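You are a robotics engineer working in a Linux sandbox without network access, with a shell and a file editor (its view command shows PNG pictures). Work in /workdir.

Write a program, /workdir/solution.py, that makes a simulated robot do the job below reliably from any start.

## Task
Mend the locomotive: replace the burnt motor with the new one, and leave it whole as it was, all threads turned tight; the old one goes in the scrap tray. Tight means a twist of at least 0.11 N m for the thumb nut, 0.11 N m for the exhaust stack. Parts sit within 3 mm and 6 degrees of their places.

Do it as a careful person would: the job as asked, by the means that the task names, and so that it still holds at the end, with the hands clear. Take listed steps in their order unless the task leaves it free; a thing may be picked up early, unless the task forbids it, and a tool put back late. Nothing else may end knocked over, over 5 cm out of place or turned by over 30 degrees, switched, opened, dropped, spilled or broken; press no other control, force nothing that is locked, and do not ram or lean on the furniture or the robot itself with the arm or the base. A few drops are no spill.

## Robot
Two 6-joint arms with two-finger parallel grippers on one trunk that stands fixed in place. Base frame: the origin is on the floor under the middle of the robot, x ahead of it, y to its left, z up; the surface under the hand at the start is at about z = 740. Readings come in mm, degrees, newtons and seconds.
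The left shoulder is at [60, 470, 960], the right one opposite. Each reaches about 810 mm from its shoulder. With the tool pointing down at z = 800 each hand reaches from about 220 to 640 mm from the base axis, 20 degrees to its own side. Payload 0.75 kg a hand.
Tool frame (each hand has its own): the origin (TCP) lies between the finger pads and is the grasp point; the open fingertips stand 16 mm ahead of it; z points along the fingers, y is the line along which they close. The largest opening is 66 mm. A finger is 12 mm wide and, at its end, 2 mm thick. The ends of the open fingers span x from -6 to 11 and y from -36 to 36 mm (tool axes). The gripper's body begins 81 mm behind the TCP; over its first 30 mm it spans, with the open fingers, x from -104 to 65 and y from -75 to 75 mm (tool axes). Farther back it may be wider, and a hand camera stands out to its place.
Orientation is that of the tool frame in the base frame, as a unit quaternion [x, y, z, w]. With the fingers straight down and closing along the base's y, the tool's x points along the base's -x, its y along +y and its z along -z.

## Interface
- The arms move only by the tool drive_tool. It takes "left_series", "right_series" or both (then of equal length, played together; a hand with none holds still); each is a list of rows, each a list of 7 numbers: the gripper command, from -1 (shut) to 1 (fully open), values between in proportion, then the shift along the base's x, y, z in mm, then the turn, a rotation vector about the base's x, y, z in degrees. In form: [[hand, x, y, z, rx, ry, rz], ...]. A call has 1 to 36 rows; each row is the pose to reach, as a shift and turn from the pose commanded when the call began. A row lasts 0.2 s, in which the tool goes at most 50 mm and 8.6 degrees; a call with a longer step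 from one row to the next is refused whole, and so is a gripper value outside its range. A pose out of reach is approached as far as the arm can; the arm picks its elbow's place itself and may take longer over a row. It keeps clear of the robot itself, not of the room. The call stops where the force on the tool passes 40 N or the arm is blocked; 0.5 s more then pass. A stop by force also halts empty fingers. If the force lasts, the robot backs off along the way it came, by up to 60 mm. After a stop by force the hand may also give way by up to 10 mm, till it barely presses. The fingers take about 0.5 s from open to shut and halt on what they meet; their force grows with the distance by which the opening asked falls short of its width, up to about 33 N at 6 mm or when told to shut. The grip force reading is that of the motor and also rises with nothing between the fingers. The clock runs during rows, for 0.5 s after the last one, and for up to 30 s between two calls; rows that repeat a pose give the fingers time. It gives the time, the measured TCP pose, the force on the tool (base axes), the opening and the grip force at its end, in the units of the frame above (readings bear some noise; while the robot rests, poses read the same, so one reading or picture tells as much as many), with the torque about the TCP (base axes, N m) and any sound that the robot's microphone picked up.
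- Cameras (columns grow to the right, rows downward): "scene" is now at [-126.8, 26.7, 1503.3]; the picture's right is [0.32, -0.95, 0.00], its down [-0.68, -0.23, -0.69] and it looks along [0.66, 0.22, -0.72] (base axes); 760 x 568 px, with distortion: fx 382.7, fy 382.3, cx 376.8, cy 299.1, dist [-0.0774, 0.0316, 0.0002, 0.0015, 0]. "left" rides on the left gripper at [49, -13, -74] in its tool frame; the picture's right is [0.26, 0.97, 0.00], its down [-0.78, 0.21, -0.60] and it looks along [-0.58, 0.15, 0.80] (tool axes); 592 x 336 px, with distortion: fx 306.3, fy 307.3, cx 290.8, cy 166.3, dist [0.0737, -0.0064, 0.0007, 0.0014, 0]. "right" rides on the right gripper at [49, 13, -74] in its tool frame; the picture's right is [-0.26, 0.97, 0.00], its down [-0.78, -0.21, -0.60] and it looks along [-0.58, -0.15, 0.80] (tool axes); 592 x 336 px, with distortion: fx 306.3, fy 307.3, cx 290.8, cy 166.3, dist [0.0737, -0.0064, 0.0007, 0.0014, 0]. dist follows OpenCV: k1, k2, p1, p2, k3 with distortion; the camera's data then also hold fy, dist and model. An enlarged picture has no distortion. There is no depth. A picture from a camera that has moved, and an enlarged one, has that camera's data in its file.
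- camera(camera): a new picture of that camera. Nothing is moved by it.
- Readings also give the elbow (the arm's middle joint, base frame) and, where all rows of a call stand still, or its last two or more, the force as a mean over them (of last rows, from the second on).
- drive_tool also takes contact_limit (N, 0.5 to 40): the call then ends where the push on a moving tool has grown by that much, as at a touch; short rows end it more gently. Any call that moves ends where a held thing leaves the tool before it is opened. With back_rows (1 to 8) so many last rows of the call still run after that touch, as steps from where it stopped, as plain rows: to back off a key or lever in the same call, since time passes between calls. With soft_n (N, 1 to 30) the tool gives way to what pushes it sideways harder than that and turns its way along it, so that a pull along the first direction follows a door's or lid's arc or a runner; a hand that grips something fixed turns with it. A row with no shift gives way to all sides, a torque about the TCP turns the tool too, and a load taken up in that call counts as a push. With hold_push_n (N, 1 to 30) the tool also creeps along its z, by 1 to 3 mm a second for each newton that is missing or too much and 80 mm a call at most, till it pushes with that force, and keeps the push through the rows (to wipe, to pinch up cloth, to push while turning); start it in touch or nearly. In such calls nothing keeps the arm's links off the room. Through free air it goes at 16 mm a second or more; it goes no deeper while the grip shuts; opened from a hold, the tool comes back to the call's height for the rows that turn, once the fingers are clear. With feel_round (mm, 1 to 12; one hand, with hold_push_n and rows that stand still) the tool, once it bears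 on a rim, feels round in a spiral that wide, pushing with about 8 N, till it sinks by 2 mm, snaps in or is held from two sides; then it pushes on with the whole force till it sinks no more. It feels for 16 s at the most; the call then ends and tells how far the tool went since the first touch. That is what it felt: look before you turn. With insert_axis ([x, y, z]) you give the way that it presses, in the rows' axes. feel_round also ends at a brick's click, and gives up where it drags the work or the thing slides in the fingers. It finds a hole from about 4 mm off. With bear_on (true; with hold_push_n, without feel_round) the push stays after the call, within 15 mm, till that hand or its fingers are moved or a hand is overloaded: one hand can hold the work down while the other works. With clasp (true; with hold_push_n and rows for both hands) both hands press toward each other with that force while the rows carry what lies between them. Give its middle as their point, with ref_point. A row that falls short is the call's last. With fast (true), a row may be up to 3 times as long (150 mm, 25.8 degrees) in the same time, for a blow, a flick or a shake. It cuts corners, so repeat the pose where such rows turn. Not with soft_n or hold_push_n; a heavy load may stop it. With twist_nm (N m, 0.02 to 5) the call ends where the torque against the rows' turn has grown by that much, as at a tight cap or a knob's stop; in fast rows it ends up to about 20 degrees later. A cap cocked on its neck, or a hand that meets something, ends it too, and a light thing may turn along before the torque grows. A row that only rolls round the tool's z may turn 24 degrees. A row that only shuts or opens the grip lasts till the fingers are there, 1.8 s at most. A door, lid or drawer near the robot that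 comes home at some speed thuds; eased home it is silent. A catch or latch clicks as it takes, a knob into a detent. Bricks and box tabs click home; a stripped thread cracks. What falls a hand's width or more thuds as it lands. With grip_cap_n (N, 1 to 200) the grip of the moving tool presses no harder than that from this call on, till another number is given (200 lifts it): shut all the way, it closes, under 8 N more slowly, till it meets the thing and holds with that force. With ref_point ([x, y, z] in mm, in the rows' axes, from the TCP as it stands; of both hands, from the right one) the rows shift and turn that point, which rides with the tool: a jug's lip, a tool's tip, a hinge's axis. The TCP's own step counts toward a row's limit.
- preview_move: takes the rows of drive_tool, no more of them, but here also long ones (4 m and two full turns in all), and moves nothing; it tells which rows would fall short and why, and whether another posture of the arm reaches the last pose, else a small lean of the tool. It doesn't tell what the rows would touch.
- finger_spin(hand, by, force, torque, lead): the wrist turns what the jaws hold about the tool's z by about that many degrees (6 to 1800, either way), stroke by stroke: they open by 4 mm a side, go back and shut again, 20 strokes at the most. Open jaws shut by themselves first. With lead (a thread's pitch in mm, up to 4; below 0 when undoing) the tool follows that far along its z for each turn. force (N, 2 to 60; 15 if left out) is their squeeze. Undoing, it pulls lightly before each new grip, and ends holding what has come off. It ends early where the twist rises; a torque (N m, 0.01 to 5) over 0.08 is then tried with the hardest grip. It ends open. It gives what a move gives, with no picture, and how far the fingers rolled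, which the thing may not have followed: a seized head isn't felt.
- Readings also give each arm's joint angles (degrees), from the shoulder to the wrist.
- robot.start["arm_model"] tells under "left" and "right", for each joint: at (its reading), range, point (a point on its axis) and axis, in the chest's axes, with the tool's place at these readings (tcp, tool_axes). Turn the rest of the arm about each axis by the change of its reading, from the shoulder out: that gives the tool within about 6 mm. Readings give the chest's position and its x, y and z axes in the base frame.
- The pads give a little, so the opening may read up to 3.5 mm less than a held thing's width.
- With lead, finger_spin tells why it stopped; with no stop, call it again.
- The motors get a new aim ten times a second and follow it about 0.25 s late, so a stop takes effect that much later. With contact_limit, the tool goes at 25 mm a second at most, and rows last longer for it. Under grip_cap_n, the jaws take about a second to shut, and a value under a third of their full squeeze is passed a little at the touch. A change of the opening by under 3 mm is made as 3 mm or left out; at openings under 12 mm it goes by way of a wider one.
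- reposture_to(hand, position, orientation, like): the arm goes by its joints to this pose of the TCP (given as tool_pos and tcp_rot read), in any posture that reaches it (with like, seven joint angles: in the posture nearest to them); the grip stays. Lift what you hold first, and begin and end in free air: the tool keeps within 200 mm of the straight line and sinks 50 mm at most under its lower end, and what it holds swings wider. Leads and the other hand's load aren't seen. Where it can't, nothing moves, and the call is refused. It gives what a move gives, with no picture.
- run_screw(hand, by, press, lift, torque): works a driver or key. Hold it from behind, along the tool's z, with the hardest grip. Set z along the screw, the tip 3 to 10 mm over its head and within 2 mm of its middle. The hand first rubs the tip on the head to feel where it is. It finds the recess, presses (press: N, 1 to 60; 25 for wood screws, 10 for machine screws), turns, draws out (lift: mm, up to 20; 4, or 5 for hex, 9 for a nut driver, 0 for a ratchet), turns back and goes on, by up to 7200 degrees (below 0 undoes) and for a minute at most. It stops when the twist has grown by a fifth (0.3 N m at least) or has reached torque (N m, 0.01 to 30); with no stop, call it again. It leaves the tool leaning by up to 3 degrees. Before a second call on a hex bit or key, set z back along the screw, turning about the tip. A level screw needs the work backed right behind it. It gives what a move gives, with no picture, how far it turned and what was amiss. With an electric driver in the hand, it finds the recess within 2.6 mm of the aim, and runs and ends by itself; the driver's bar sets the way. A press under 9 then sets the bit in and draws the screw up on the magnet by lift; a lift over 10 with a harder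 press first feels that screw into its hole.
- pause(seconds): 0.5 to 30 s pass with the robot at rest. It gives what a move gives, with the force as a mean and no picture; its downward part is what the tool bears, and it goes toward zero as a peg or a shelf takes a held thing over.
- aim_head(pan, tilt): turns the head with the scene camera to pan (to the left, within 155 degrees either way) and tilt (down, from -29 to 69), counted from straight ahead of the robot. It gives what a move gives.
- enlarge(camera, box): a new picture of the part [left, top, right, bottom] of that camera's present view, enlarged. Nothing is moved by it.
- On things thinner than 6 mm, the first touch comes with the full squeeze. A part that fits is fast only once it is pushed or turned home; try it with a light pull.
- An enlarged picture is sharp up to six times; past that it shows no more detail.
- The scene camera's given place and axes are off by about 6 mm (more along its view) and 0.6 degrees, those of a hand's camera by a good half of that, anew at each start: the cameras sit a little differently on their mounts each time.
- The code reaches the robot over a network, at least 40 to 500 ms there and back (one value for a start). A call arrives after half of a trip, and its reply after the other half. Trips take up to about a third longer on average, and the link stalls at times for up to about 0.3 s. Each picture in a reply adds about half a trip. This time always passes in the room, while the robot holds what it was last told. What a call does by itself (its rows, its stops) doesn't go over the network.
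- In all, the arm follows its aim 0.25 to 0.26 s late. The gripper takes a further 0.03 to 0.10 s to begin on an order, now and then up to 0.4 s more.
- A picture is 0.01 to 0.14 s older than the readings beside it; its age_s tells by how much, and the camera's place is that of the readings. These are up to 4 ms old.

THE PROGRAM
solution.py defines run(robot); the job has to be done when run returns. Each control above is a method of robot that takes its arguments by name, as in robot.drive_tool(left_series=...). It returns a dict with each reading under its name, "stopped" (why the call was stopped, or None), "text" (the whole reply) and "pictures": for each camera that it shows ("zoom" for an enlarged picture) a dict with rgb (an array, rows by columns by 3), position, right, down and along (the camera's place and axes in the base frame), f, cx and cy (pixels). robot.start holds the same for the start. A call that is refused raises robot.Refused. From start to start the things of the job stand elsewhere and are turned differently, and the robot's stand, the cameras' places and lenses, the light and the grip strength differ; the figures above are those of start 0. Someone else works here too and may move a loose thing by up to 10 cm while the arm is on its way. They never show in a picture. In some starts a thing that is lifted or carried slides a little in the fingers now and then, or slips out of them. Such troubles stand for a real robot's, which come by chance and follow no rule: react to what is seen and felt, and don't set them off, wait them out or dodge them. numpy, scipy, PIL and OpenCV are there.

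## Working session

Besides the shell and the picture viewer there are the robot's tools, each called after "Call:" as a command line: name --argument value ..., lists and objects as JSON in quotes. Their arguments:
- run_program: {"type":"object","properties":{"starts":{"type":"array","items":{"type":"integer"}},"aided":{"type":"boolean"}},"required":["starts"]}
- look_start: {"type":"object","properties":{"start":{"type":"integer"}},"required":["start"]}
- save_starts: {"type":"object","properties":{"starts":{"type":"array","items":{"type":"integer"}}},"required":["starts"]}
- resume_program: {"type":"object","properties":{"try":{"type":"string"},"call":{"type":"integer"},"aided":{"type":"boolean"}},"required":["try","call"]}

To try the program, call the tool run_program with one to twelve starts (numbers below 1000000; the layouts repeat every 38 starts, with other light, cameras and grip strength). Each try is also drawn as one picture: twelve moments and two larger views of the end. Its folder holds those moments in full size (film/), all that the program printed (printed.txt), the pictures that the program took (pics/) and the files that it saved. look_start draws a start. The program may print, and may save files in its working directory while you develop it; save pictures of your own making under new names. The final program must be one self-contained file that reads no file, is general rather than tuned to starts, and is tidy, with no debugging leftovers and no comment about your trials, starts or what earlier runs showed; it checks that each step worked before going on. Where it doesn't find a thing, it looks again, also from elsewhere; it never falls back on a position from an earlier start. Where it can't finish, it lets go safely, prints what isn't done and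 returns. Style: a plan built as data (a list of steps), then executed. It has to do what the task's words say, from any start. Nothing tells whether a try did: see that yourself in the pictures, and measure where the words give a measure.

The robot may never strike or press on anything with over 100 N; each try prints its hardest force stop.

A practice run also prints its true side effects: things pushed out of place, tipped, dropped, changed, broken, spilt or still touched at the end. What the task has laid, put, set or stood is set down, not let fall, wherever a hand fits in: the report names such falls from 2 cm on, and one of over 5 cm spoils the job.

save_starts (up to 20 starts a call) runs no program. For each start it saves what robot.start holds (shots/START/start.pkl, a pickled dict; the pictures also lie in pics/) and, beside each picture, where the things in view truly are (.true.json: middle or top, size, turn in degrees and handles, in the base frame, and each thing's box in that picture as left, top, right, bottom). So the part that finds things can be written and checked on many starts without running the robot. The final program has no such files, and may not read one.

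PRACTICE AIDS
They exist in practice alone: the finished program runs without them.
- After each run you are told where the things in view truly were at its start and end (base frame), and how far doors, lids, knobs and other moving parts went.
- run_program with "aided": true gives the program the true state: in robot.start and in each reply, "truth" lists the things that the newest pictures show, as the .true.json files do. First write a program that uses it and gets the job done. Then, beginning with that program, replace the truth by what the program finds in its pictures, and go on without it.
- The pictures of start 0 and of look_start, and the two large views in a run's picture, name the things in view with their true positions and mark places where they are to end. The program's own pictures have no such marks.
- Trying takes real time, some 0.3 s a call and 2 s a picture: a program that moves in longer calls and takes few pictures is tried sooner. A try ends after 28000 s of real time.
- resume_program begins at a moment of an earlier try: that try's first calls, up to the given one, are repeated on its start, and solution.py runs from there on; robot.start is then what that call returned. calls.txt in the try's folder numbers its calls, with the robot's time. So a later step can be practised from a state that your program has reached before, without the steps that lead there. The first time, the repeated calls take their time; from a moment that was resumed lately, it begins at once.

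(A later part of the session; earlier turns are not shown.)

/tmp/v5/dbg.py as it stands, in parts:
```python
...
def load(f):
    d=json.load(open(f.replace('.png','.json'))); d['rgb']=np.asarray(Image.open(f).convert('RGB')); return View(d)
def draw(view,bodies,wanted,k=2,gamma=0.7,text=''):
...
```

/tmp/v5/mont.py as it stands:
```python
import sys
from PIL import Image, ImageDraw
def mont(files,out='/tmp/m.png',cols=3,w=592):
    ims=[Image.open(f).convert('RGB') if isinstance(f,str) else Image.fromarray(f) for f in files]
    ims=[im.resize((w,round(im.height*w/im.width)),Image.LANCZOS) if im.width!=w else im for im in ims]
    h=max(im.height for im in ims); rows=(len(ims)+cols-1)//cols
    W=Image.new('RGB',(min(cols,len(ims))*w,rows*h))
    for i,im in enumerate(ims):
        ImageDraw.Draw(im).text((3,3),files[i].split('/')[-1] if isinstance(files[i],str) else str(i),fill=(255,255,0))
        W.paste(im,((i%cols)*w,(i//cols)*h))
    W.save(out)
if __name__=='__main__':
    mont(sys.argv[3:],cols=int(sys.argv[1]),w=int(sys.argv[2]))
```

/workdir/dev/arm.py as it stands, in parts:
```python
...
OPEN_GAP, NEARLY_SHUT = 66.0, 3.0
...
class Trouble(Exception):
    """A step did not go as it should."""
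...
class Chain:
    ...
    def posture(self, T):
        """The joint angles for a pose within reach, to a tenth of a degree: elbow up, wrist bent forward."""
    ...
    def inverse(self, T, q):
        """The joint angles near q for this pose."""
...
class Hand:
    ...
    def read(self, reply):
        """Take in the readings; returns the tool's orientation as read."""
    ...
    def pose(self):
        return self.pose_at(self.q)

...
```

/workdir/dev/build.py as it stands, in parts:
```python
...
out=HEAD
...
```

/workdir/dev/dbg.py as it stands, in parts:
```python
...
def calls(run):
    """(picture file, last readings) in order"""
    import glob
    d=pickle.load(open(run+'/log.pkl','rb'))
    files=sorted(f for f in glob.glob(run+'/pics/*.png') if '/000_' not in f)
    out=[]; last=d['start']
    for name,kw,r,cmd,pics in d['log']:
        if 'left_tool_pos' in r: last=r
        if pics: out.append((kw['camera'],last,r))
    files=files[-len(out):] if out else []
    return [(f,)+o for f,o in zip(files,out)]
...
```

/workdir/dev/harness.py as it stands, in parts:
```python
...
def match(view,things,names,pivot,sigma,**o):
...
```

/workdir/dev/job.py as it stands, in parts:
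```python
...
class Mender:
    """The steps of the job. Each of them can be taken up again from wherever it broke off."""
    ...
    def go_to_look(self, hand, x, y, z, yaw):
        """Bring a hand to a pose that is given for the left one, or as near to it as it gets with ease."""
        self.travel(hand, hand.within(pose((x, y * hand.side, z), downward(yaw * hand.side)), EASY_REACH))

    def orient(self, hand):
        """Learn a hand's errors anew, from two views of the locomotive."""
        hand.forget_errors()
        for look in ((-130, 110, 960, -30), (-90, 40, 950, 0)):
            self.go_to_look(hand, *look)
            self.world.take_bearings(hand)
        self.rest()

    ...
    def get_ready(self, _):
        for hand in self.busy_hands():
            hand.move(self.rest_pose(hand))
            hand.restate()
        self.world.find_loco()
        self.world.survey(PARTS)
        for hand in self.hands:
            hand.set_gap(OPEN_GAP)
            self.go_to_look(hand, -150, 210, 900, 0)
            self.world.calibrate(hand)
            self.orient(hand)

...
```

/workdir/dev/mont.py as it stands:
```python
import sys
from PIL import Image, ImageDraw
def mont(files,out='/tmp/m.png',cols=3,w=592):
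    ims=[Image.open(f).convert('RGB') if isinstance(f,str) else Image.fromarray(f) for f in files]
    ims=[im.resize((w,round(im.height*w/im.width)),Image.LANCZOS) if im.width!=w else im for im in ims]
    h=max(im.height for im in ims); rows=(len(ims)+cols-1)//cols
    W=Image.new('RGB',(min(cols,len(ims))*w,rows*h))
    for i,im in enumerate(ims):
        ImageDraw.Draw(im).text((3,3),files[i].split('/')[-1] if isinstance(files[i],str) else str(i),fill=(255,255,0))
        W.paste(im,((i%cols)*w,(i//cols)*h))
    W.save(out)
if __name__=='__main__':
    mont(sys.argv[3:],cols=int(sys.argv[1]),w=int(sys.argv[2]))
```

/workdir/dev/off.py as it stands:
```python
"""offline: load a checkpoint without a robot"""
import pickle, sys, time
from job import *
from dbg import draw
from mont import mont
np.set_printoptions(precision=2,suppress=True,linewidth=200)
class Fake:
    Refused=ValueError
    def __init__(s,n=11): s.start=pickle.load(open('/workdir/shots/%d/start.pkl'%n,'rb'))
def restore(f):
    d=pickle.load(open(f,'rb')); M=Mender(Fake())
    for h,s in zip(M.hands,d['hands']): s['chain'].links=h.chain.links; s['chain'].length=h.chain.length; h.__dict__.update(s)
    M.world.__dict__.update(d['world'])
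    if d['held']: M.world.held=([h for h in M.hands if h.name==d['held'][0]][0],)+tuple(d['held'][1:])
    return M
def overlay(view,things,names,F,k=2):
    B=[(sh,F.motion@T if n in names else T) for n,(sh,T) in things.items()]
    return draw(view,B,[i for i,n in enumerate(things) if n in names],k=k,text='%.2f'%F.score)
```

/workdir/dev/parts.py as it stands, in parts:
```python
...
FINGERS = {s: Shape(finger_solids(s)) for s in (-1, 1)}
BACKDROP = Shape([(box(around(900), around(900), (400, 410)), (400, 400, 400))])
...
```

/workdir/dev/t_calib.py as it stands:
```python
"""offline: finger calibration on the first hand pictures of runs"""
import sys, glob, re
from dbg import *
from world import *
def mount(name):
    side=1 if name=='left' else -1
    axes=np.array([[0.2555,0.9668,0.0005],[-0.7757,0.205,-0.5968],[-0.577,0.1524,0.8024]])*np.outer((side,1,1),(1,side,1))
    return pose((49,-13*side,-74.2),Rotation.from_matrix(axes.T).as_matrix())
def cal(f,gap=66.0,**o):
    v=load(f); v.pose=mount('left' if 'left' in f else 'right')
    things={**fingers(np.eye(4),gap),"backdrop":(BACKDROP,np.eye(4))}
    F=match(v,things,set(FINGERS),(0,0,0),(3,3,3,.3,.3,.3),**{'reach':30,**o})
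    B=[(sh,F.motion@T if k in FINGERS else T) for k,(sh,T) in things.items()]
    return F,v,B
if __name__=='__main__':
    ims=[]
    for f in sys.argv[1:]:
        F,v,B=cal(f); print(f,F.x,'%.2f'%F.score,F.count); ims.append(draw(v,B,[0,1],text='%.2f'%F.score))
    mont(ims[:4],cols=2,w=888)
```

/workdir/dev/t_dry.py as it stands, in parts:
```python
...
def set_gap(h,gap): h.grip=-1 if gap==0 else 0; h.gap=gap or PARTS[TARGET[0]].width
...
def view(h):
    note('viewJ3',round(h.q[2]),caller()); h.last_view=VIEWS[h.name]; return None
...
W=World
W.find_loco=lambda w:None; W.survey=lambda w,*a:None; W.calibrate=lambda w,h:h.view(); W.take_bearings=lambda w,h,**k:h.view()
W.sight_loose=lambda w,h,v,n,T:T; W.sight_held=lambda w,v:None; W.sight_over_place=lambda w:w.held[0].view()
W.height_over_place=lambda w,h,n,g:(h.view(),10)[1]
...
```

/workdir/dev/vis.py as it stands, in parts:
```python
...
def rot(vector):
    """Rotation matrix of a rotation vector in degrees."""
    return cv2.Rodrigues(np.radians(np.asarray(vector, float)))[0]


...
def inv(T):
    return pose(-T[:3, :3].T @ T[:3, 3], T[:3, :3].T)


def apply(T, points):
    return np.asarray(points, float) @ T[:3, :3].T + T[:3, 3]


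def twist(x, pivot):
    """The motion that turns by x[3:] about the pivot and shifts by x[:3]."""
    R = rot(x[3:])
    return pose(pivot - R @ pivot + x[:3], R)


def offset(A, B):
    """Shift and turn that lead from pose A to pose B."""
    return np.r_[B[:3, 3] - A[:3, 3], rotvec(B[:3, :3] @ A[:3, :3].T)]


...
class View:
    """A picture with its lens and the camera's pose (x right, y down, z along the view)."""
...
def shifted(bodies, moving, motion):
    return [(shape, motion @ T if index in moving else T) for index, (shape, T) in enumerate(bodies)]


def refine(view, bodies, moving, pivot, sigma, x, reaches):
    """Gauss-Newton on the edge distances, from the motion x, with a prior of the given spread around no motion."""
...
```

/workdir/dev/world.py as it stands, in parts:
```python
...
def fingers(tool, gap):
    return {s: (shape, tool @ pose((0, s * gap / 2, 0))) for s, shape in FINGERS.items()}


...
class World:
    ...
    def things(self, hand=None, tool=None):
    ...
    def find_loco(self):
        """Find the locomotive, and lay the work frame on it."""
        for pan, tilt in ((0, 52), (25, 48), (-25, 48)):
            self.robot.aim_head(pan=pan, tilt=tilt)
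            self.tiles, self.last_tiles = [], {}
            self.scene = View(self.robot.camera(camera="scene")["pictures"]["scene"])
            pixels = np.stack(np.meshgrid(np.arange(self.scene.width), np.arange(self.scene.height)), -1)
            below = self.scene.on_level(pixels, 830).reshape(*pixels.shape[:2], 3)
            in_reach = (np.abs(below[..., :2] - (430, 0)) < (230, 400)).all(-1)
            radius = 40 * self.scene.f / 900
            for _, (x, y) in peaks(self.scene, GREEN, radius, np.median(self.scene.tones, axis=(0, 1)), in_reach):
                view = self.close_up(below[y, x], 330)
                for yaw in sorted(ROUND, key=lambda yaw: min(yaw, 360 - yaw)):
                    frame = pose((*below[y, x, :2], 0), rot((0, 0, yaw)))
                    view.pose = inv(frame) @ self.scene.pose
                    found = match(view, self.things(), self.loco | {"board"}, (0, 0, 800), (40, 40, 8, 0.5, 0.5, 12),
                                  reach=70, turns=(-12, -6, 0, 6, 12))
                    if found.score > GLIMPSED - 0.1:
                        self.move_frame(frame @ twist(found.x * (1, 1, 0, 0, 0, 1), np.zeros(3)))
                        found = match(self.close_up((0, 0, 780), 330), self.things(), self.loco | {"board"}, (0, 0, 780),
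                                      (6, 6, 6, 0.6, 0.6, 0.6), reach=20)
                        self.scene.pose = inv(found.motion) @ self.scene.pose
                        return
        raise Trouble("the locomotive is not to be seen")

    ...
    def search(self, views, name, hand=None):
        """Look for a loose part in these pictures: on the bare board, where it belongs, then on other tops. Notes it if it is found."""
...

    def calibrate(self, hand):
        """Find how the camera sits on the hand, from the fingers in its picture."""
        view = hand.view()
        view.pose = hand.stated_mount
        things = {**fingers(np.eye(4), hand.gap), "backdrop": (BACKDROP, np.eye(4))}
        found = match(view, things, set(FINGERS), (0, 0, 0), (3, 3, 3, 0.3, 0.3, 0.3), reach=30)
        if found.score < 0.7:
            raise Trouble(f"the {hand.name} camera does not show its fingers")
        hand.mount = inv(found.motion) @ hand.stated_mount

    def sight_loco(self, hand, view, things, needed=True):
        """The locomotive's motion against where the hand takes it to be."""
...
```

View /tmp/m.png

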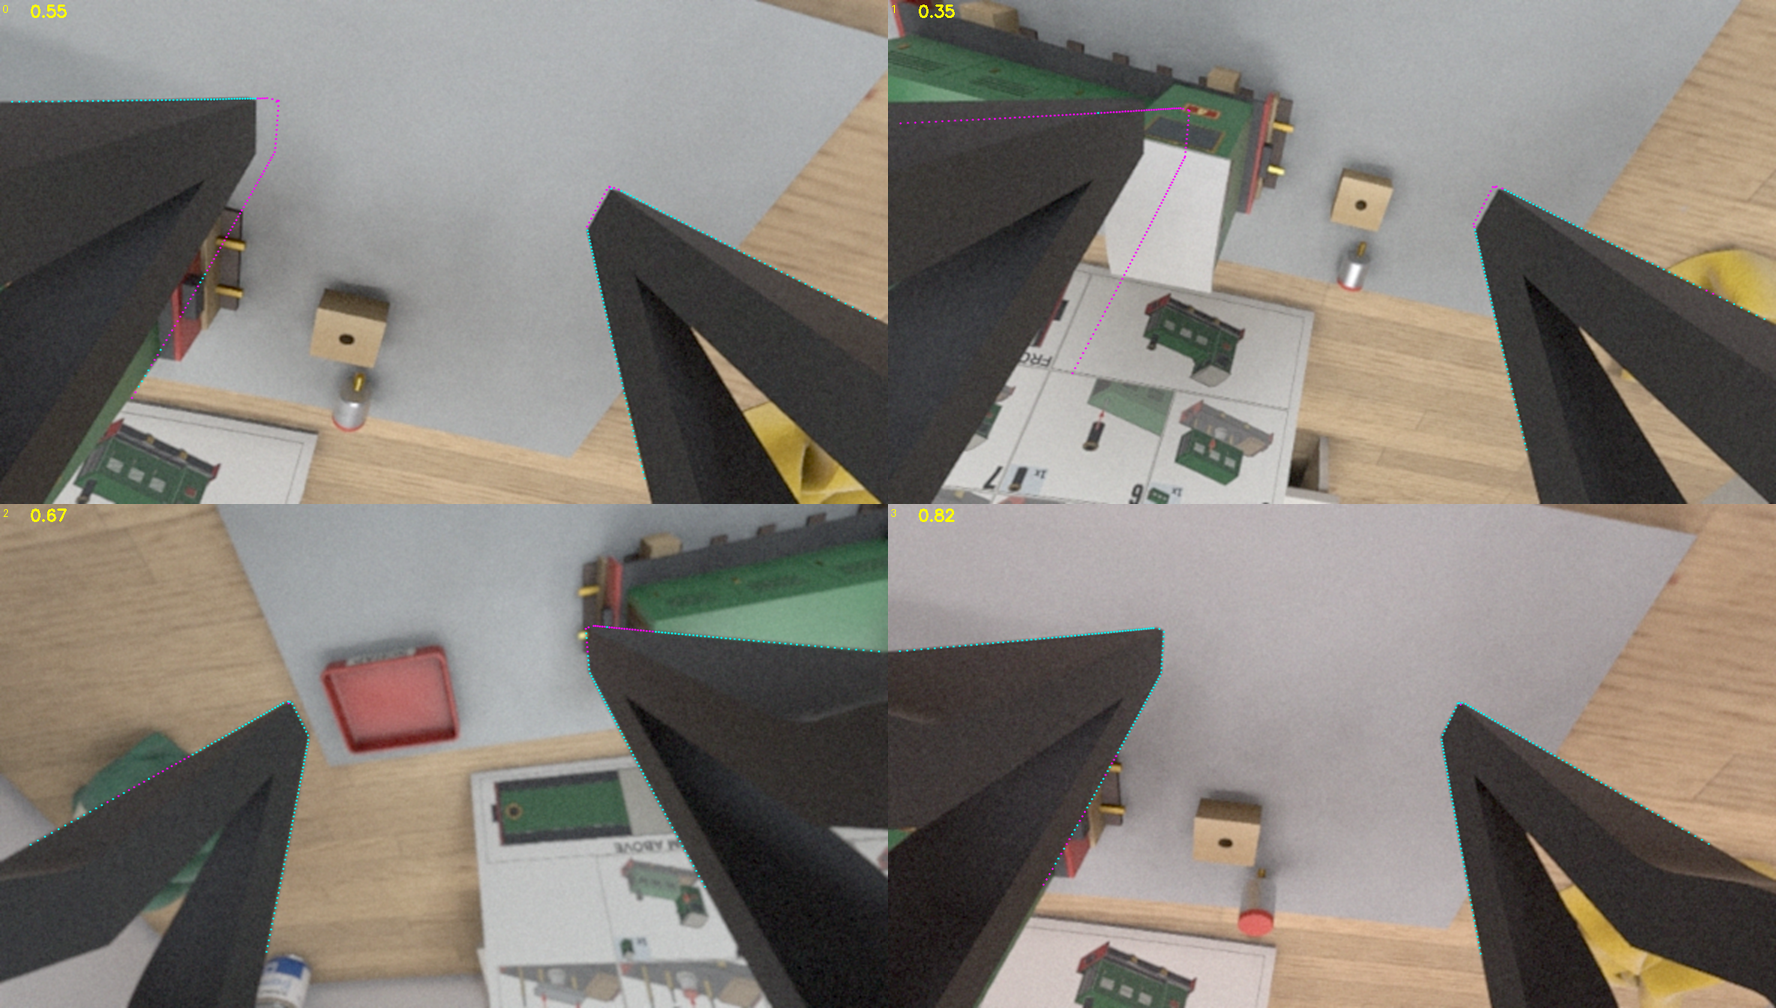

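```bash
cd /workdir/dev; cat > t_calib2.py <<'EOF'
import t_calib as C, sys, glob, time
from t_calib import *
files=[]
for r in sorted(glob.glob('../runs/06[26]_*')+glob.glob('../runs/054_*')+glob.glob('../runs/05[02]_*')):
    for h in ('left','right'):
        f=sorted((f for f in glob.glob(r+'/pics/*_%s.png'%h) if '/000_' not in f),key=lambda f:int(f.split('/')[-1].split('_')[0]))
        files+=f[:1]
k=int(sys.argv[1])
for f in files[k::2]:
    a=cal(f)[0]; t=time.time(); b=cal(f,reach=45,heights=(0,-5,5,-10,10))[0]
    print(f[8:],'old %.2f new %.2f'%(a.score,b.score),b.x,'diff %.2f'%np.abs(a.x-b.x)[:3].max(),'%.1fs'%(time.time()-t),flush=True)
EOF
export OMP_NUM_THREADS=1; (timeout 200 python t_calib2.py 0 > /tmp/a.txt & timeout 200 python t_calib2.py 1 > /tmp/b.txt; wait); cat /tmp/a.txt /tmp/b.txt > /tmp/c.txt; wc -l /tmp/c.txt; sort -k5 -n /tmp/c.txt | head -14; echo; grep -v "diff 0.[01]" /tmp/c.txt; python - <<'EOF'
import re, numpy as np
X=np.array([[float(v) for v in re.search(r'\[(.*)\]',l).group(1).split()] for l in open('/tmp/c.txt')]); print(X.mean(0).round(2),X.std(0).round(2),np.abs(X).max(0))
EOF
```

```text
103 /tmp/c.txt
066_start42/pics/017_left.png old 0.55 new 0.56 [ 4.33 -0.63 -6.89 -0.16 -0.05  0.46] diff 0.09 0.2s
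066_start39/pics/031_right.png old 0.74 new 0.74 [-2.3   1.51 -7.81  0.12 -0.13 -0.1 ] diff 0.01 0.3s
062_start31/pics/017_left.png old 0.77 new 0.77 [-0.17 -4.53  0.25  0.2  -0.1  -0.14] diff 0.01 0.3s
066_start60/pics/031_right.png old 0.77 new 0.77 [ 0.87  2.85 -3.05 -0.04  0.11 -0.08] diff 0.02 0.3s
050_start17/pics/018_left.png old 0.78 new 0.78 [ 3.76  2.15 -0.57  0.12  0.27 -0.16] diff 0.03 0.2s
062_start219/pics/031_right.png old 0.78 new 0.78 [-2.97 -3.27 -1.46 -0.02  0.13  0.03] diff 0.00 0.3s
050_start5/pics/030_right.png old 0.79 new 0.79 [-1.36 -2.09  1.54 -0.1   0.09  0.09] diff 0.01 0.3s
052_start17/pics/018_left.png old 0.78 new 0.79 [ 3.76  2.16 -0.56  0.13  0.28 -0.15] diff 0.01 0.3s
054_start22/pics/030_right.png old 0.80 new 0.80 [-1.07  3.48  1.66 -0.12  0.03  0.08] diff 0.00 0.2s
050_start3/pics/017_left.png old 0.81 new 0.81 [-1.08 -0.71  1.51 -0.02  0.2   0.03] diff 0.00 0.3s
052_start10/pics/017_left.png old 0.81 new 0.81 [ 2.06 -3.22 -2.62 -0.04  0.14  0.16] diff 0.03 0.3s
066_start64/pics/031_right.png old 0.81 new 0.81 [-3.63  2.08  3.65  0.04 -0.08 -0.04] diff 0.00 0.2s
050_start12/pics/030_right.png old 0.82 new 0.82 [ 1.82  5.79 -2.76 -0.13 -0.03  0.04] diff 0.00 0.3s
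050_start17/pics/031_right.png old 0.83 new 0.82 [ 2.48  3.57 -0.08 -0.02 -0.13  0.  ] diff 0.01 0.2s

[-0.37 -0.26  0.08  0.    0.01  0.  ] [2.8  2.32 2.76 0.12 0.13 0.18] [8.28 6.96 7.81 0.32 0.39 0.46]
```

```bash
cd /workdir/dev; export OMP_NUM_THREADS=1; cat ../runs/066_start42/pics/017_left.json | tr -d ' \n'; echo; cat ../runs/066_start41/pics/017_left.json | tr -d ' \n'; echo; python - <<'EOF'
from t_calib import *
ims=[]
for f in ('../runs/066_start42/pics/017_left.png','../runs/066_start42/pics/092_left.png'):
  v=load(f); v.pose=mount('left'); B=list({**fingers(np.eye(4),66),"backdrop":(BACKDROP,np.eye(4))}.values())
  for sig in ((3,3,3,.3,.3,.3),(8,8,8,.3,.3,.3),(8,8,8,1,1,1)):
    for z in (-6,-10,-14):
        x=np.array([4+(-6-z)*.6,-2.5,z,0,0,0.]); F=refine(v,B,[0,1],np.zeros(3),np.array(sig,float),x,(20,14,8,4,3,2)); print(sig,z,F.x,'%.2f'%F.score)
  ims.append(draw(v,shifted(B,[0,1],F.motion),[0,1],text='%.2f'%F.score))
mont(ims,cols=2,w=888)
EOF
```

```text
{"position":[244.0,147.6,974.1],"right":[-0.2387,0.9711,-0.0013],"down":[0.7755,0.1914,0.6016],"along":[0.5845,0.1427,-0.7988],"f":306.3,"cx":290.8,"cy":166.3,"fy":307.3,"dist":[0.0737,-0.0064,0.0007,0.0014,0],"model":"radial","age_s":0.105}
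{"position":[279.2,154.3,973.1],"right":[-0.2506,0.9681,0.005],"down":[0.7763,0.1979,0.5984],"along":[0.5784,0.1538,-0.8012],"f":306.3,"cx":290.8,"cy":166.3,"fy":307.3,"dist":[0.0737,-0.0064,0.0007,0.0014,0],"model":"radial","age_s":0.09}
(3, 3, 3, 0.3, 0.3, 0.3) -6 [ 4.33 -0.63 -6.89 -0.15 -0.04  0.47] 0.56
(3, 3, 3, 0.3, 0.3, 0.3) -10 [  5.74  -2.62 -11.63   0.08   0.     0.01] 0.80
(3, 3, 3, 0.3, 0.3, 0.3) -14 [  5.74  -2.62 -11.63   0.08   0.     0.01] 0.80
(8, 8, 8, 0.3, 0.3, 0.3) -6 [  5.77  -2.63 -11.71   0.09   0.01   0.02] 0.80
(8, 8, 8, 0.3, 0.3, 0.3) -10 [  5.77  -2.63 -11.72   0.09   0.01   0.02] 0.80
(8, 8, 8, 0.3, 0.3, 0.3) -14 [  5.77  -2.63 -11.71   0.09   0.01   0.02] 0.80
(8, 8, 8, 1, 1, 1) -6 [  5.77  -2.62 -11.71   0.17   0.02   0.05] 0.80
(8, 8, 8, 1, 1, 1) -10 [  5.77  -2.61 -11.71   0.18   0.01   0.06] 0.80
(8, 8, 8, 1, 1, 1) -14 [  5.77  -2.61 -11.71   0.18   0.02   0.06] 0.80
(3, 3, 3, 0.3, 0.3, 0.3) -6 [  5.75  -2.65 -11.64   0.1    0.01   0.01] 0.89
(3, 3, 3, 0.3, 0.3, 0.3) -10 [  5.75  -2.65 -11.64   0.1    0.02   0.01] 0.89
(3, 3, 3, 0.3, 0.3, 0.3) -14 [  5.76  -2.65 -11.65   0.1    0.02   0.01] 0.89
(8, 8, 8, 0.3, 0.3, 0.3) -6 [  5.77  -2.65 -11.71   0.11   0.03   0.02] 0.89
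(8, 8, 8, 0.3, 0.3, 0.3) -10 [  5.77  -2.65 -11.71   0.1    0.03   0.01] 0.89
(8, 8, 8, 0.3, 0.3, 0.3) -14 [  5.77  -2.65 -11.71   0.11   0.02   0.01] 0.90
(8, 8, 8, 1, 1, 1) -6 [  5.77  -2.63 -11.72   0.18   0.02   0.06] 0.90
(8, 8, 8, 1, 1, 1) -10 [  5.78  -2.63 -11.73   0.19   0.02   0.06] 0.90
(8, 8, 8, 1, 1, 1) -14 [  5.77  -2.64 -11.72   0.17   0.02   0.05] 0.90
```

```bash
cd /workdir/dev; cat > t_calib3.py <<'EOF'
import sys, glob, time
from t_calib import *
files=[]
for r in sorted(glob.glob('../runs/06[26]_*')+glob.glob('../runs/054_*')):
    for h in ('left','right'):
        files+=sorted((f for f in glob.glob(r+'/pics/*_%s.png'%h) if '/000_' not in f),key=lambda f:int(f.split('/')[-1].split('_')[0]))[:1]
k=int(sys.argv[1]); rng=np.random.default_rng(k); things={**fingers(np.eye(4),66),"backdrop":(BACKDROP,np.eye(4))}
OPT={'old':((3,3,3,.3,.3,.3),dict(reach=30)),'new':((5,5,5,.3,.3,.3),dict(reach=60,heights=range(-24,25,6)))}
res={k:[] for k in OPT}
for f in files[k::2]:
    v=load(f); m=mount('left' if 'left' in f else 'right'); v.pose=m
    ref=match(v,things,set(FINGERS),(0,0,0),OPT['new'][0],**OPT['new'][1]); true=inv(ref.motion)@m
    old=match(v,things,set(FINGERS),(0,0,0),OPT['old'][0],**OPT['old'][1])
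    if ref.score<.75 or np.abs(ref.x-old.x).max()>.1: print(f,'old %.2f new %.2f'%(old.score,ref.score),ref.x,old.x)
    for _ in range(3):
        d=rng.normal(size=3); d*=rng.uniform(8,16)/np.linalg.norm(d); v.pose=pose(d)@true
        for key,(sig,o) in OPT.items():
            t=time.time(); F=match(v,things,set(FINGERS),(0,0,0),sig,**o); res[key].append((np.linalg.norm((inv(F.motion)@v.pose-true)[:3,3]),F.score,time.time()-t))
for key,r in res.items():
    r=np.array(r); bad=r[:,0]>1; print(key,len(r),'wrong',bad.sum(),'wrong and accepted',(bad&(r[:,1]>.7)).sum(),'median err %.2f'%np.median(r[:,0]),'time %.1f'%r[:,2].mean())
EOF
export OMP_NUM_THREADS=1; (timeout 250 python t_calib3.py 0 > /tmp/a.txt & timeout 250 python t_calib3.py 1 > /tmp/b.txt; wait); cat /tmp/a.txt /tmp/b.txt
```

```text
../runs/066_start42/pics/017_left.png old 0.55 new 0.79 [  5.76  -2.63 -11.7    0.09   0.01   0.02] [ 4.3  -0.6  -6.79 -0.16 -0.05  0.47]
old 90 wrong 48 wrong and accepted 1 median err 2.52 time 0.1
new 90 wrong 0 wrong and accepted 0 median err 0.11 time 0.5
../runs/066_start39/pics/031_right.png old 0.74 new 0.74 [-2.28  1.52 -7.88  0.13 -0.13 -0.1 ] [-2.3   1.52 -7.8   0.12 -0.13 -0.1 ]
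old 87 wrong 43 wrong and accepted 0 median err 0.28 time 0.1
new 87 wrong 0 wrong and accepted 0 median err 0.11 time 0.5
```

```bash
cd /workdir/dev; cat > ends.py <<'EOF'
import sys, glob
from mont import *
import numpy as np
ims=[]
for r in sorted(glob.glob('../runs/%s_*'%sys.argv[1]),key=lambda r:int(r.split('start')[-1])):
    z=sorted(glob.glob(r+'/pics/*_zoom.png'),key=lambda f:int(f.split('/')[-1].split('_')[0]))
    a,b=Image.open(z[-3]).convert('RGB'),Image.open(z[-2]).convert('RGB')
    im=Image.new('RGB',(760,285)); im.paste(a.resize((380,285),Image.LANCZOS),(0,0)); im.paste(b.resize((380,285),Image.LANCZOS),(380,0))
    ImageDraw.Draw(im).text((30,3),r.split('/')[-1],fill=(255,0,0)); ims.append(np.asarray(im))
mont(ims,out='/tmp/ends.png',cols=2,w=760)
EOF
python ends.py 066
```

```text
(no output)
```

View /tmp/ends.png

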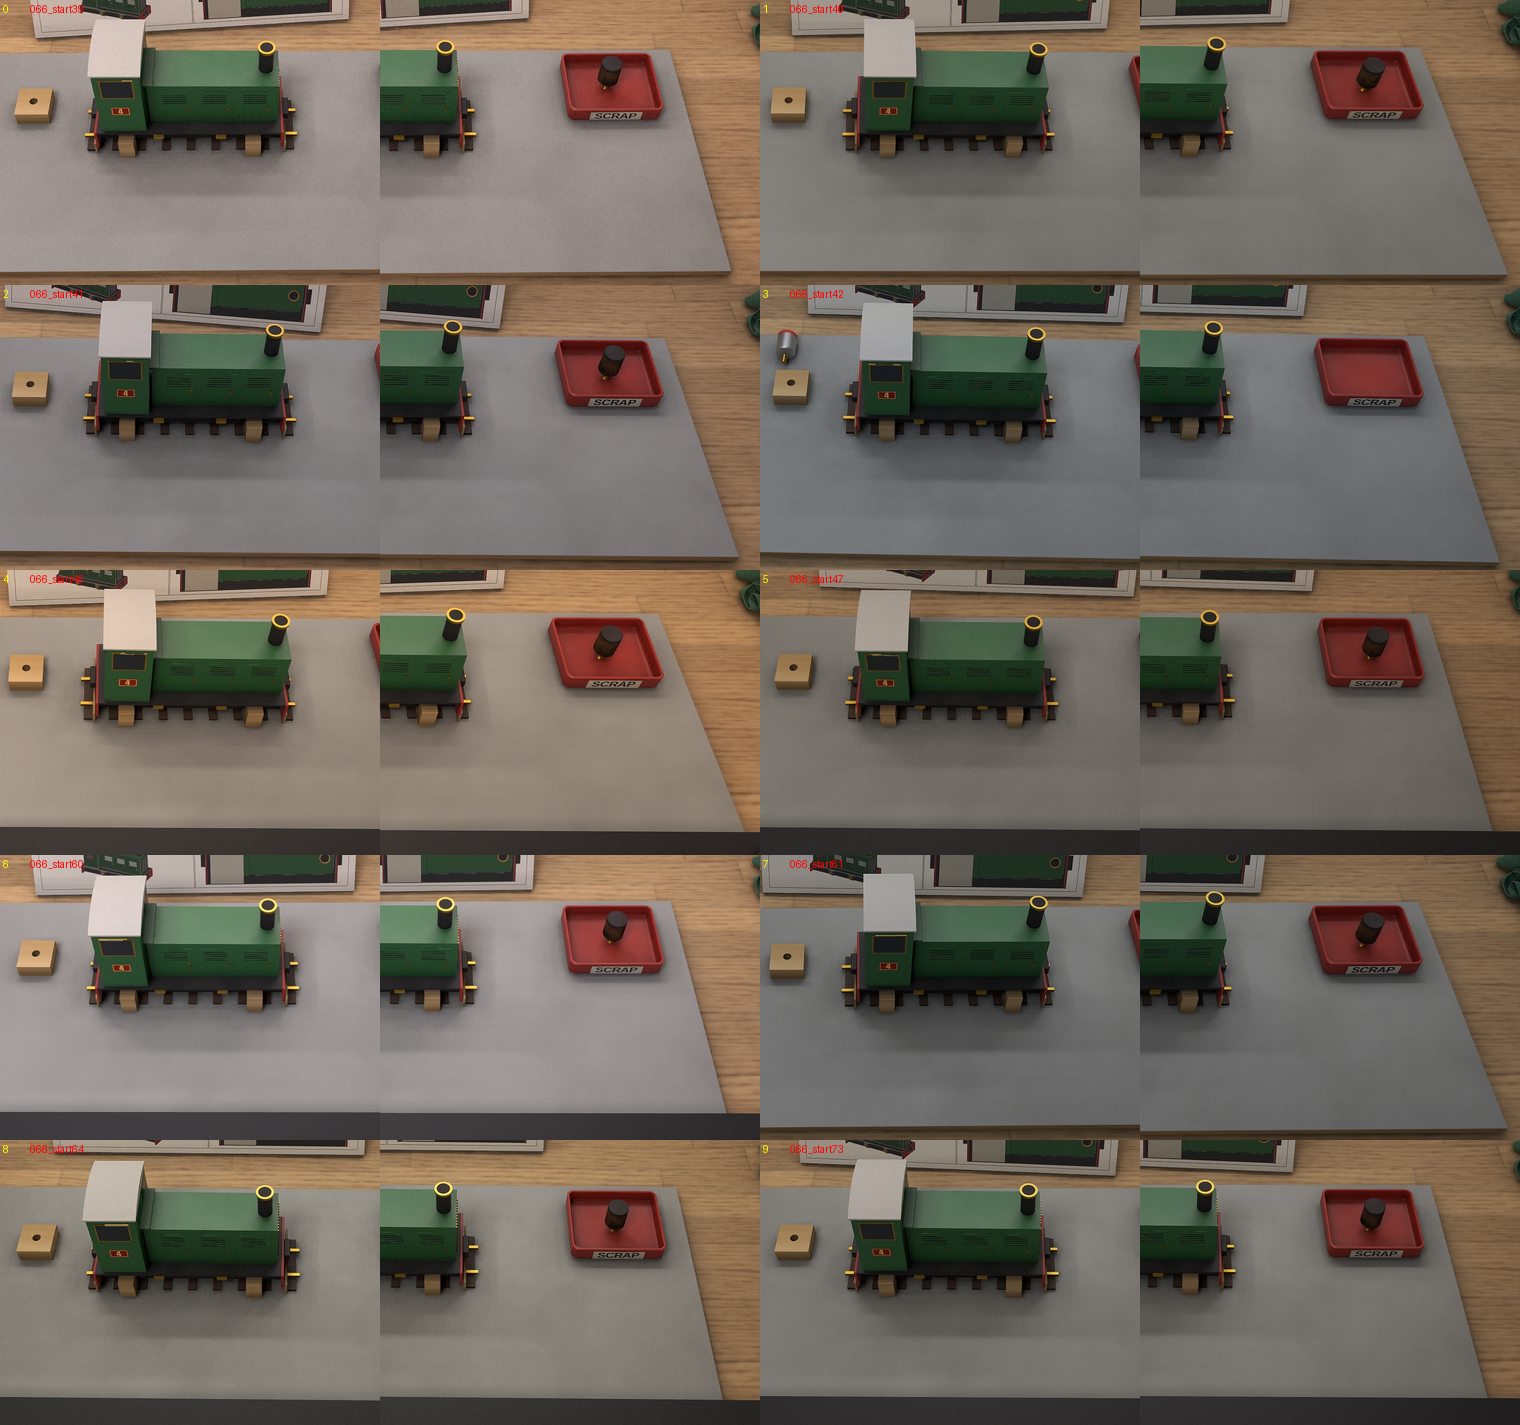

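```bash
cd /workdir/dev; python - <<'EOF'
def rep(a,b,cnt=1):
    global s
    assert s.count(a)==cnt,(a,s.count(a)); s=s.replace(a,b)
s=open('world.py').read()
rep('''        """Find how the camera sits on the hand, from the fingers in its picture."""''','''        """Find how the camera sits on the hand, from the fingers in its picture; whether they showed well enough."""''')
rep('''(3, 3, 3, 0.3, 0.3, 0.3), reach=30)
        if found.score < 0.7:
            raise Trouble(f"the {hand.name} camera does not show its fingers")
        hand.mount = inv(found.motion) @ hand.stated_mount
''','''(5, 5, 5, 0.3, 0.3, 0.3), reach=60, heights=range(-24, 25, 6))
        hand.mount = inv(found.motion) @ hand.stated_mount
        return found.score > 0.7
''')
open('world.py','w').write(s)
s=open('job.py').read()
rep('''    def orient(self, hand):''','''    def calibrate(self, hand):
        """Learn how a hand's camera sits, at the first place where the fingers stand out against the table."""
        hand.set_gap(OPEN_GAP)
        for look in ((-150, 210, 900, 0), (-150, 280, 900, 0), (-170, 330, 930, -30)):
            self.go_to_look(hand, *look)
            if self.world.calibrate(hand):
                return
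        raise Trouble(f"the {hand.name} camera does not show its fingers")

    def orient(self, hand):''')
rep('''            hand.set_gap(OPEN_GAP)
            self.go_to_look(hand, -150, 210, 900, 0)
            self.world.calibrate(hand)
''','''            self.calibrate(hand)
''')
open('job.py','w').write(s)
s=open('t_dry.py').read()
rep("W.calibrate=lambda w,h:h.view();","CAL=[0]\ndef cal(w,h): h.view(); CAL[0]+=1; return CAL[0]%3==0\nW.calibrate=cal;")
s=s.replace("W.survey=lambda w,*a:None; CAL","W.survey=lambda w,*a:None\nCAL")
open('t_dry.py','w').write(s)
EOF
cat > t_ready.py <<'EOF'
"""offline: find_loco and the first bearings on recorded pictures, with larger errors"""
import sys, glob, time, json, pickle
from dbg import *
from job import *
from off import Fake
class Replay(Fake):
    def __init__(s,run,E=np.eye(4)):
        Fake.__init__(s,11); s.E=E
        s.files=sorted((f for f in glob.glob(run+'/pics/*.png') if '/000_' not in f),key=lambda f:int(f.split('/')[-1].split('_')[0]))[:14]; s.k={}
    def pic(s,kind,E=np.eye(4)):
        fs=[f for f in s.files if kind in f.split('/')[-1]]; k=s.k[kind]=s.k.get(kind,-1)+1; f=fs[0 if kind=='scene' else min(k,len(fs)-1)]
        d=json.load(open(f.replace('.png','.json'))); d['rgb']=np.asarray(Image.open(f).convert('RGB'))
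        T=View(d).pose@E; d.update(position=T[:3,3],right=T[:3,0],down=T[:3,1],along=T[:3,2]); return d
    def aim_head(s,**k): pass
    def camera(s,camera): return {'pictures':{camera:s.pic(camera,s.E if camera=='scene' else np.eye(4))}}
    def enlarge(s,camera,box): return {'pictures':{'zoom':s.pic('zoom')}}
def first_look(M,R,h,dx=None):
    v=View(R.pic(h.name)); T=v.pose@inv(h.stated_mount); h.q=h.chain.inverse(T,h.chain.posture(T)); h.gap=66; return v
k=int(sys.argv[1]); rng=np.random.default_rng(k); mode=sys.argv[2]
for run in sorted(glob.glob('../runs/06[26]_*'))[k::2]:
    if run.endswith('42'): continue
    R=Replay(run); M=Mender(R); w=M.world; w.find_loco(); ref=w.scene.pose.copy(); out=[]
    if mode=='scene':
        for _ in range(2):
            d=np.r_[rng.normal(size=2)*12,rng.choice([-1,1])*rng.uniform(20,45)]; r=rng.normal(size=3)*1.0
            M2=Mender(Replay(run,pose(d,rot(r))))
            try: M2.world.find_loco(); e=offset(ref,M2.world.scene.pose); g=apply(M2.world.scene.pose@inv(ref),(0,0,800))-(0,0,800); out.append('z%+d: %.1f/%.1f/%.2f'%(d[2],np.linalg.norm(g),np.linalg.norm(e[:3]),np.linalg.norm(e[3:])))
            except Trouble as e: out.append('z%+d FAIL'%d[2])
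    else:
        for h in M.hands:
            v=first_look(M,R,h); h.view=lambda: v; w.calibrate(h); v=first_look(M,R,h); v.pose=h.pose@h.mount
            F=w.sight_loco(h,v,w.things(h)); true=inv(F.motion)@h.pose; out.append('[%s %.2f]'%(np.round(F.x).astype(int),F.score)); frame=h.frame.copy()
            for _ in range(3):
                x=np.r_[rng.normal(size=3)*(14,14,9),rng.normal(size=3)*3.5]; T=twist(x,true[:3,3])@true
                h.frame=frame; h.frame=h.frame@h.pose@inv(T); v.pose=h.pose@h.mount
                try: F=w.sight_loco(h,v,w.things(h)); e=np.linalg.norm(offset(inv(F.motion)@h.pose,true)[:3]); out.append('ok' if e<3 else 'WRONG%.0f(%.2f)'%(e,F.score))
                except Trouble: out.append('FAIL')
    print(run[8:],*out,flush=True)
EOF
export OMP_NUM_THREADS=1; (timeout 130 python t_ready.py 0 scene > /tmp/a.txt 2>&1 & timeout 130 python t_ready.py 1 hand > /tmp/b.txt 2>&1; wait); cat /tmp/a.txt /tmp/b.txt
```

```text
062_start219 z-20: 0.2/0.4/0.02 z-43: 0.5/1.4/0.08
062_start31 z+41: 0.3/0.4/0.02 z-36: 0.3/0.6/0.03
062_start33 z-36: 0.7/1.4/0.08 z+27: 35.0/37.2/1.73
062_start35 z-34: 0.6/0.7/0.01 z-22: 0.2/0.5/0.03
062_start37 z+23: 0.4/1.0/0.06 z-24: 51.5/37.0/2.03
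066_start39 z+29: 52.0/33.5/1.95 z+32: 0.3/1.2/0.07
066_start41 z+32: 21.7/24.9/0.97 z+43: 0.4/1.1/0.06
066_start46 z-44: 0.6/0.9/0.04 z+31: 0.6/0.7/0.02
066_start60 z+43: 0.5/1.2/0.07 z-20: 0.4/0.5/0.01
066_start64 z+28: 0.4/0.6/0.03 z-42: 0.7/0.9/0.04
062_start30 [[-4 -4  0 -2  3  2] 0.49] ok ok ok [[-2 -6  1  1  2  1] 0.54] ok ok ok
062_start32 [[-7  3 -1  0 -2 -1] 0.49] ok ok ok [[-3  4 -2 -1  1  0] 0.45] ok ok ok
062_start34 [[ 5 -8  0 -1 -1 -2] 0.47] ok ok ok [[11 -3 -1 -1 -1  2] 0.49] ok ok ok
062_start36 [[-11   4   0   0   1   3] 0.49] ok ok ok [[-12   7   2   2   2  -2] 0.55] ok ok ok
062_start58 [[-7 11  0  1  2 -2] 0.49] ok ok ok [[-3 -4 -2 -4  1  5] 0.52] ok ok ok
066_start40 [[-8  2  1 -1  2  3] 0.49] ok ok FAIL [[-4  1 -1 -1  0  2] 0.53] ok ok ok
066_start47 [[-4  6 -4 -1  0  2] 0.47] ok ok ok [[ 1  9 -2  0  0  4] 0.45] ok ok ok
066_start61 [[-10  -3  -2   1  -4  -2] 0.50] ok ok ok [[-11   1  -2  -2  -2   1] 0.49] ok ok ok
066_start73 [[ 2 14 -1  0  3  0] 0.49] ok ok ok [[ 8  7 -4 -2 -4  0] 0.46] ok ok ok
```

```bash
cd /workdir/dev; cat > t_ready2.py <<'EOF'
import sys; k=int(sys.argv[1]); N=int(sys.argv[2]); src=open('t_ready.py').read().split('k=int(sys.argv[1])')[0]; exec(src)
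import world as W
_m=W.match; LOG=[]
def match(*a,**o): F=_m(*a,**o); LOG.append('%s %.2f'%(F.x.round(1),F.score)); return F
W.match=match; rng=np.random.default_rng(k); bad=0; n=0
for run in sorted(glob.glob('../runs/06[26]_*'))[k%2::2]:
    M=Mender(Replay(run)); LOG.clear(); t=time.time(); M.world.find_loco(); ref=M.world.scene.pose.copy(); print(run[8:],'%.1fs'%(time.time()-t),[l.split()[-1] for l in LOG],LOG[-1])
    for _ in range(N):
        d=np.r_[rng.normal(size=2)*12,rng.choice([-1,1])*rng.uniform(20,45)]; r=rng.normal(size=3)*1.0; LOG.clear(); n+=1
        M2=Mender(Replay(run,pose(d,rot(r))))
        try: M2.world.find_loco(); g=np.linalg.norm(apply(M2.world.scene.pose@inv(ref),(0,0,800))-(0,0,800))
        except Trouble: g=999
        if g>2: bad+=1; print('   BAD',d.round(),r.round(1),'%.0f'%g,LOG[:4],flush=True)
print('bad',bad,'of',n)
EOF
export OMP_NUM_THREADS=1; (timeout 130 python t_ready2.py 0 2 > /tmp/a.txt 2>&1 & timeout 130 python t_ready2.py 1 2 > /tmp/b.txt 2>&1; wait); cat /tmp/a.txt /tmp/b.txt
```

```text
062_start219 1.4s ['0.52', '0.51'] [ 0.1 -0.1  4.7  0.  -0.2  0. ] 0.51
062_start31 1.3s ['0.56', '0.56'] [ 0.   0.  -2.5  0.2 -0.1 -0. ] 0.56
062_start33 1.3s ['0.53', '0.53'] [ -0.1   0.  -16.1   0.4   0.3   0. ] 0.53
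   BAD [ 6.  3. 28.] [-0.7 -0.1  0.8] 35 ['[ 60.    7.5 -46.8   0.9   0.9  -0.6] 0.53', '[-11.   -3.3 -13.8  -0.3  -0.   -0.7] 0.11']
062_start35 1.3s ['0.50', '0.49'] [ 0.4 -0.  -0.4 -0.1 -0.1  0. ] 0.49
062_start37 1.3s ['0.51', '0.51'] [ 0.   0.1  7.   0.4 -0.2  0. ] 0.51
   BAD [ -8.  -5. -25.] [ 1.7 -0.5  0.3] 52 ['[-20.3   9.5  48.3   1.   -1.9   0.2] 0.51', '[-5.  -1.8 -3.   0.4 -0.1 -0.3] 0.12']
066_start39 1.3s ['0.54', '0.52'] [-0.  -0.2  0.7 -0.2 -0.   0. ] 0.52
   BAD [-3. 19. 29.] [-2.2  0.1  0.7] 52 ['[ 6.  28.6  0.4  0.   0.5 -0.3] 0.17', '[ 57.3  16.   -2.3   0.1  -0.  -13.9] 0.07', '[ -1.7  32.6 -19.9  -0.   -0.   12.2] 0.06', '[ 60.9 -24.7  -0.4   0.1  -0.1  -8.3] 0.04']
066_start41 1.4s ['0.54', '0.55'] [-0.1  0.1 -7.2  0.4  0.2  0. ] 0.55
   BAD [-8. 11. 32.] [ 0.2 -0.6 -0.4] 22 ['[ 54.7  15.2 -37.7   0.6   0.1   0.4] 0.54', '[ -5.1  -1.8 -16.9  -0.2   0.   -0.5] 0.12']
066_start46 1.5s ['0.52', '0.52'] [ 0.1 -0.1 -4.2  0.1  0.3  0. ] 0.52
066_start60 1.4s ['0.47', '0.47'] [ 0.4 -0.1 -7.2 -0.4 -0.   0.1] 0.47
066_start64 1.3s ['0.48', '0.48'] [ 0.1 -0.  -6.1  0.1  0.2  0. ] 0.48
bad 4 of 20
062_start30 1.4s ['0.51', '0.51'] [ 0.1 -0.  -2.4  0.   0.5  0. ] 0.51
062_start32 1.3s ['0.50', '0.50'] [-0.1 -0.   4.2  0.1 -0.3 -0. ] 0.50
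   BAD [  0.  -3. -32.] [ 1.  -2.7 -1.9] 33 ['[-21.   -9.   44.4   1.1  -1.3   2.1] 0.50', '[14.5  0.9 14.4  0.8 -0.3 -0.7] 0.14']
062_start34 1.3s ['0.56', '0.56'] [-0.2  0.  -1.2  0.4  0.3  0. ] 0.56
062_start36 1.3s ['0.50', '0.50'] [ 0.2  0.1 -4.4  0.3 -0.1  0. ] 0.50
062_start58 1.3s ['0.53', '0.53'] [ 0.5  0.2  8.2  0.4 -1.1  0. ] 0.53
066_start40 1.4s ['0.56', '0.57'] [ -0.    0.1 -11.5   0.3   0.   -0. ] 0.57
   BAD [ 2. -6. 40.] [-1.6  0.3  1.2] 60 ['[ 9.3  2.8 -0.4  0.6  0.2 -1.2] 0.23', '[ 47.9 -13.9  -1.9  -0.   -0.1 -12. ] 0.04', '[ 8.   0.4 -5.7 -0.1 -0.1 12.7] 0.06', '[ 44.7 -38.2   3.6   0.    0.1   1.4] 0.03']
066_start42 1.3s ['0.56', '0.56'] [ 0.1  0.1 10.1  0.3 -0.3  0. ] 0.56
066_start47 1.3s ['0.50', '0.51'] [ 0.3 -0.  -7.7 -0.2 -0.4  0. ] 0.51
066_start61 1.3s ['0.58', '0.57'] [ 0.1  0.1  2.6  0.2 -0.5  0. ] 0.57
066_start73 1.2s ['0.49', '0.50'] [ 0.1  0.  -7.1 -0.4  0.7  0. ] 0.50
bad 2 of 20
```

```bash
cd /workdir/dev; python - <<'EOF'
def rep(a,b,cnt=1):
    global s
    assert s.count(a)==cnt,(a,s.count(a)); s=s.replace(a,b)
s=open('world.py').read()
rep('''reach=70, turns=(-12, -6, 0, 6, 12))
''','''reach=70, turns=(-12, -6, 0, 6, 12), heights=(0, -30, 30))
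''')
rep('''(1, 1, 0, 0, 0, 1), np.zeros(3)))
''','''(1, 1, 0, 0, 0, 1), np.zeros(3)))
                        self.scene.pose = inv(found.motion) @ view.pose
''')
open('world.py','w').write(s)
EOF
export OMP_NUM_THREADS=1; (timeout 200 python t_ready2.py 0 2 > /tmp/a.txt 2>&1 & timeout 200 python t_ready2.py 1 2 > /tmp/b.txt 2>&1; wait); cat /tmp/a.txt /tmp/b.txt; (timeout 100 python t_dry.py 0 2 3 8 26 > /tmp/a.txt 2>&1 &  timeout 100 python t_dry.py 29 34 5 11 6 > /tmp/b.txt 2>&1; wait); cat /tmp/a.txt /tmp/b.txt | cut -c1-330
```

```text
062_start219 2.5s ['0.52', '0.51'] [-0.1 -0.1 -0.1 -0.   0.   0. ] 0.51
062_start31 2.6s ['0.56', '0.55'] [ 0.  -0.  -0.2  0.   0.   0. ] 0.55
062_start33 2.4s ['0.53', '0.52'] [ 0.1 -0.1 -0.3  0.   0.   0. ] 0.52
062_start35 2.2s ['0.50', '0.49'] [ 0.3  0.  -0.3  0.1 -0.   0. ] 0.49
062_start37 2.6s ['0.51', '0.51'] [-0.1 -0.  -0.1  0.   0.   0. ] 0.51
066_start39 2.2s ['0.54', '0.52'] [-0.1 -0.1 -0.  -0.   0.   0. ] 0.52
066_start41 2.5s ['0.54', '0.55'] [ 0.1  0.  -0.1  0.  -0.   0. ] 0.55
066_start46 2.5s ['0.52', '0.52'] [ 0.3 -0.1 -0.5  0.1 -0.   0. ] 0.52
066_start60 3.3s ['0.47', '0.47'] [ 0.5  0.1 -0.7  0.   0.   0.1] 0.47
066_start64 2.5s ['0.48', '0.48'] [ 0.2 -0.  -0.4  0.   0.   0. ] 0.48
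bad 0 of 20
062_start30 2.6s ['0.51', '0.51'] [ 0.3 -0.  -0.3  0.1 -0.   0. ] 0.51
062_start32 2.4s ['0.50', '0.50'] [-0.2 -0.1  0.1 -0.  -0.  -0. ] 0.50
062_start34 2.9s ['0.56', '0.56'] [-0.1 -0.1 -0.   0.   0.   0. ] 0.56
062_start36 3.2s ['0.50', '0.50'] [ 0.2  0.1 -0.5  0.1 -0.   0.1] 0.50
062_start58 2.2s ['0.53', '0.53'] [ 0.2  0.1 -0.2  0.  -0.1  0. ] 0.53
066_start40 2.3s ['0.56', '0.57'] [ 0. -0. -0.  0.  0. -0.] 0.57
066_start42 2.2s ['0.56', '0.56'] [-0.1  0.  -0.1  0.   0.   0. ] 0.56
066_start47 2.2s ['0.50', '0.51'] [ 0.3  0.1 -0.5  0.  -0.   0. ] 0.51
066_start61 2.3s ['0.58', '0.57'] [-0.   0.1 -0.1  0.  -0.   0. ] 0.57
066_start73 2.1s ['0.49', '0.50'] [ 0.3  0.2 -0.6  0.   0.   0. ] 0.50
bad 0 of 20
0 None [435. 105.] 9s {'bend': (0.59, 'fetch/take:bu'), 'J3': (24, 'rest/travel:re'), 'viewJ3': (39, 'take/reach_for:st')} ['via bu l+26(106,145) t0>0 c1.0']
2 None [435. -95.] 9s {'bend': (0.41, 'set_aside/set_down:ca'), 'J3': (37, 'set_down/travel:ca'), 'viewJ3': (45, 'seat/hover:ca')} []
3 None [485. -45.] 8s {'bend': (0.38, 'set_aside/set_down:ca'), 'J3': (25, 'reach_for/travel:re'), 'viewJ3': (34, 'seat/hover:re')} ['swivel rear nut to 27 lean 9.1']
8 None [385. -95.] 10s {'bend': (0.4, 'set_aside/set_down:st'), 'J3': (37, 'set_down/travel:ca'), 'viewJ3': (45, 'seat/hover:ca')} []
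26 None [385. 105.] 9s {'bend': (0.6, 'set_aside/set_down:re'), 'J3': (24, 'set_down/travel:st'), 'viewJ3': (42, 'take/reach_for:st')} []
29 None [485. 105.] 12s {'bend': (0.59, 'set_aside/set_down:bo'), 'J3': (25, 'set_down/travel:st'), 'viewJ3': (30, 'seat/hover:st')} ['via bu l+26(107,144) t0>0 c1.0', 'swivel front nut to 26 lean 4.6']
34 None [485. -95.] 14s {'bend': (0.5, 'seat/travel:ne'), 'J3': (29, 'reach_for/travel:ne'), 'viewJ3': (34, 'put_on/seat:bo')} ['via ne l+12(-139,14) t0>0 c1.0', 'swivel rear nut to 25 lean 1.9']
5 None [385. -45.] 8s {'bend': (0.43, 'set_aside/set_down:fr'), 'J3': (41, 'rest/travel:ne'), 'viewJ3': (45, 'put_on/seat:ca')} []
11 None [385.  55.] 8s {'bend': (0.45, 'set_aside/set_down:re'), 'J3': (38, 'set_down/travel:bo'), 'viewJ3': (46, 'take/reach_for:fr')} []
6 None [435.   5.] 7s {'bend': (0.47, 'set_aside/set_down:bo'), 'J3': (26, 'rest/travel:ba'), 'viewJ3': (41, 'start_thread/seat:re')} ['swivel rear nut to 25 lean 2.8']
```

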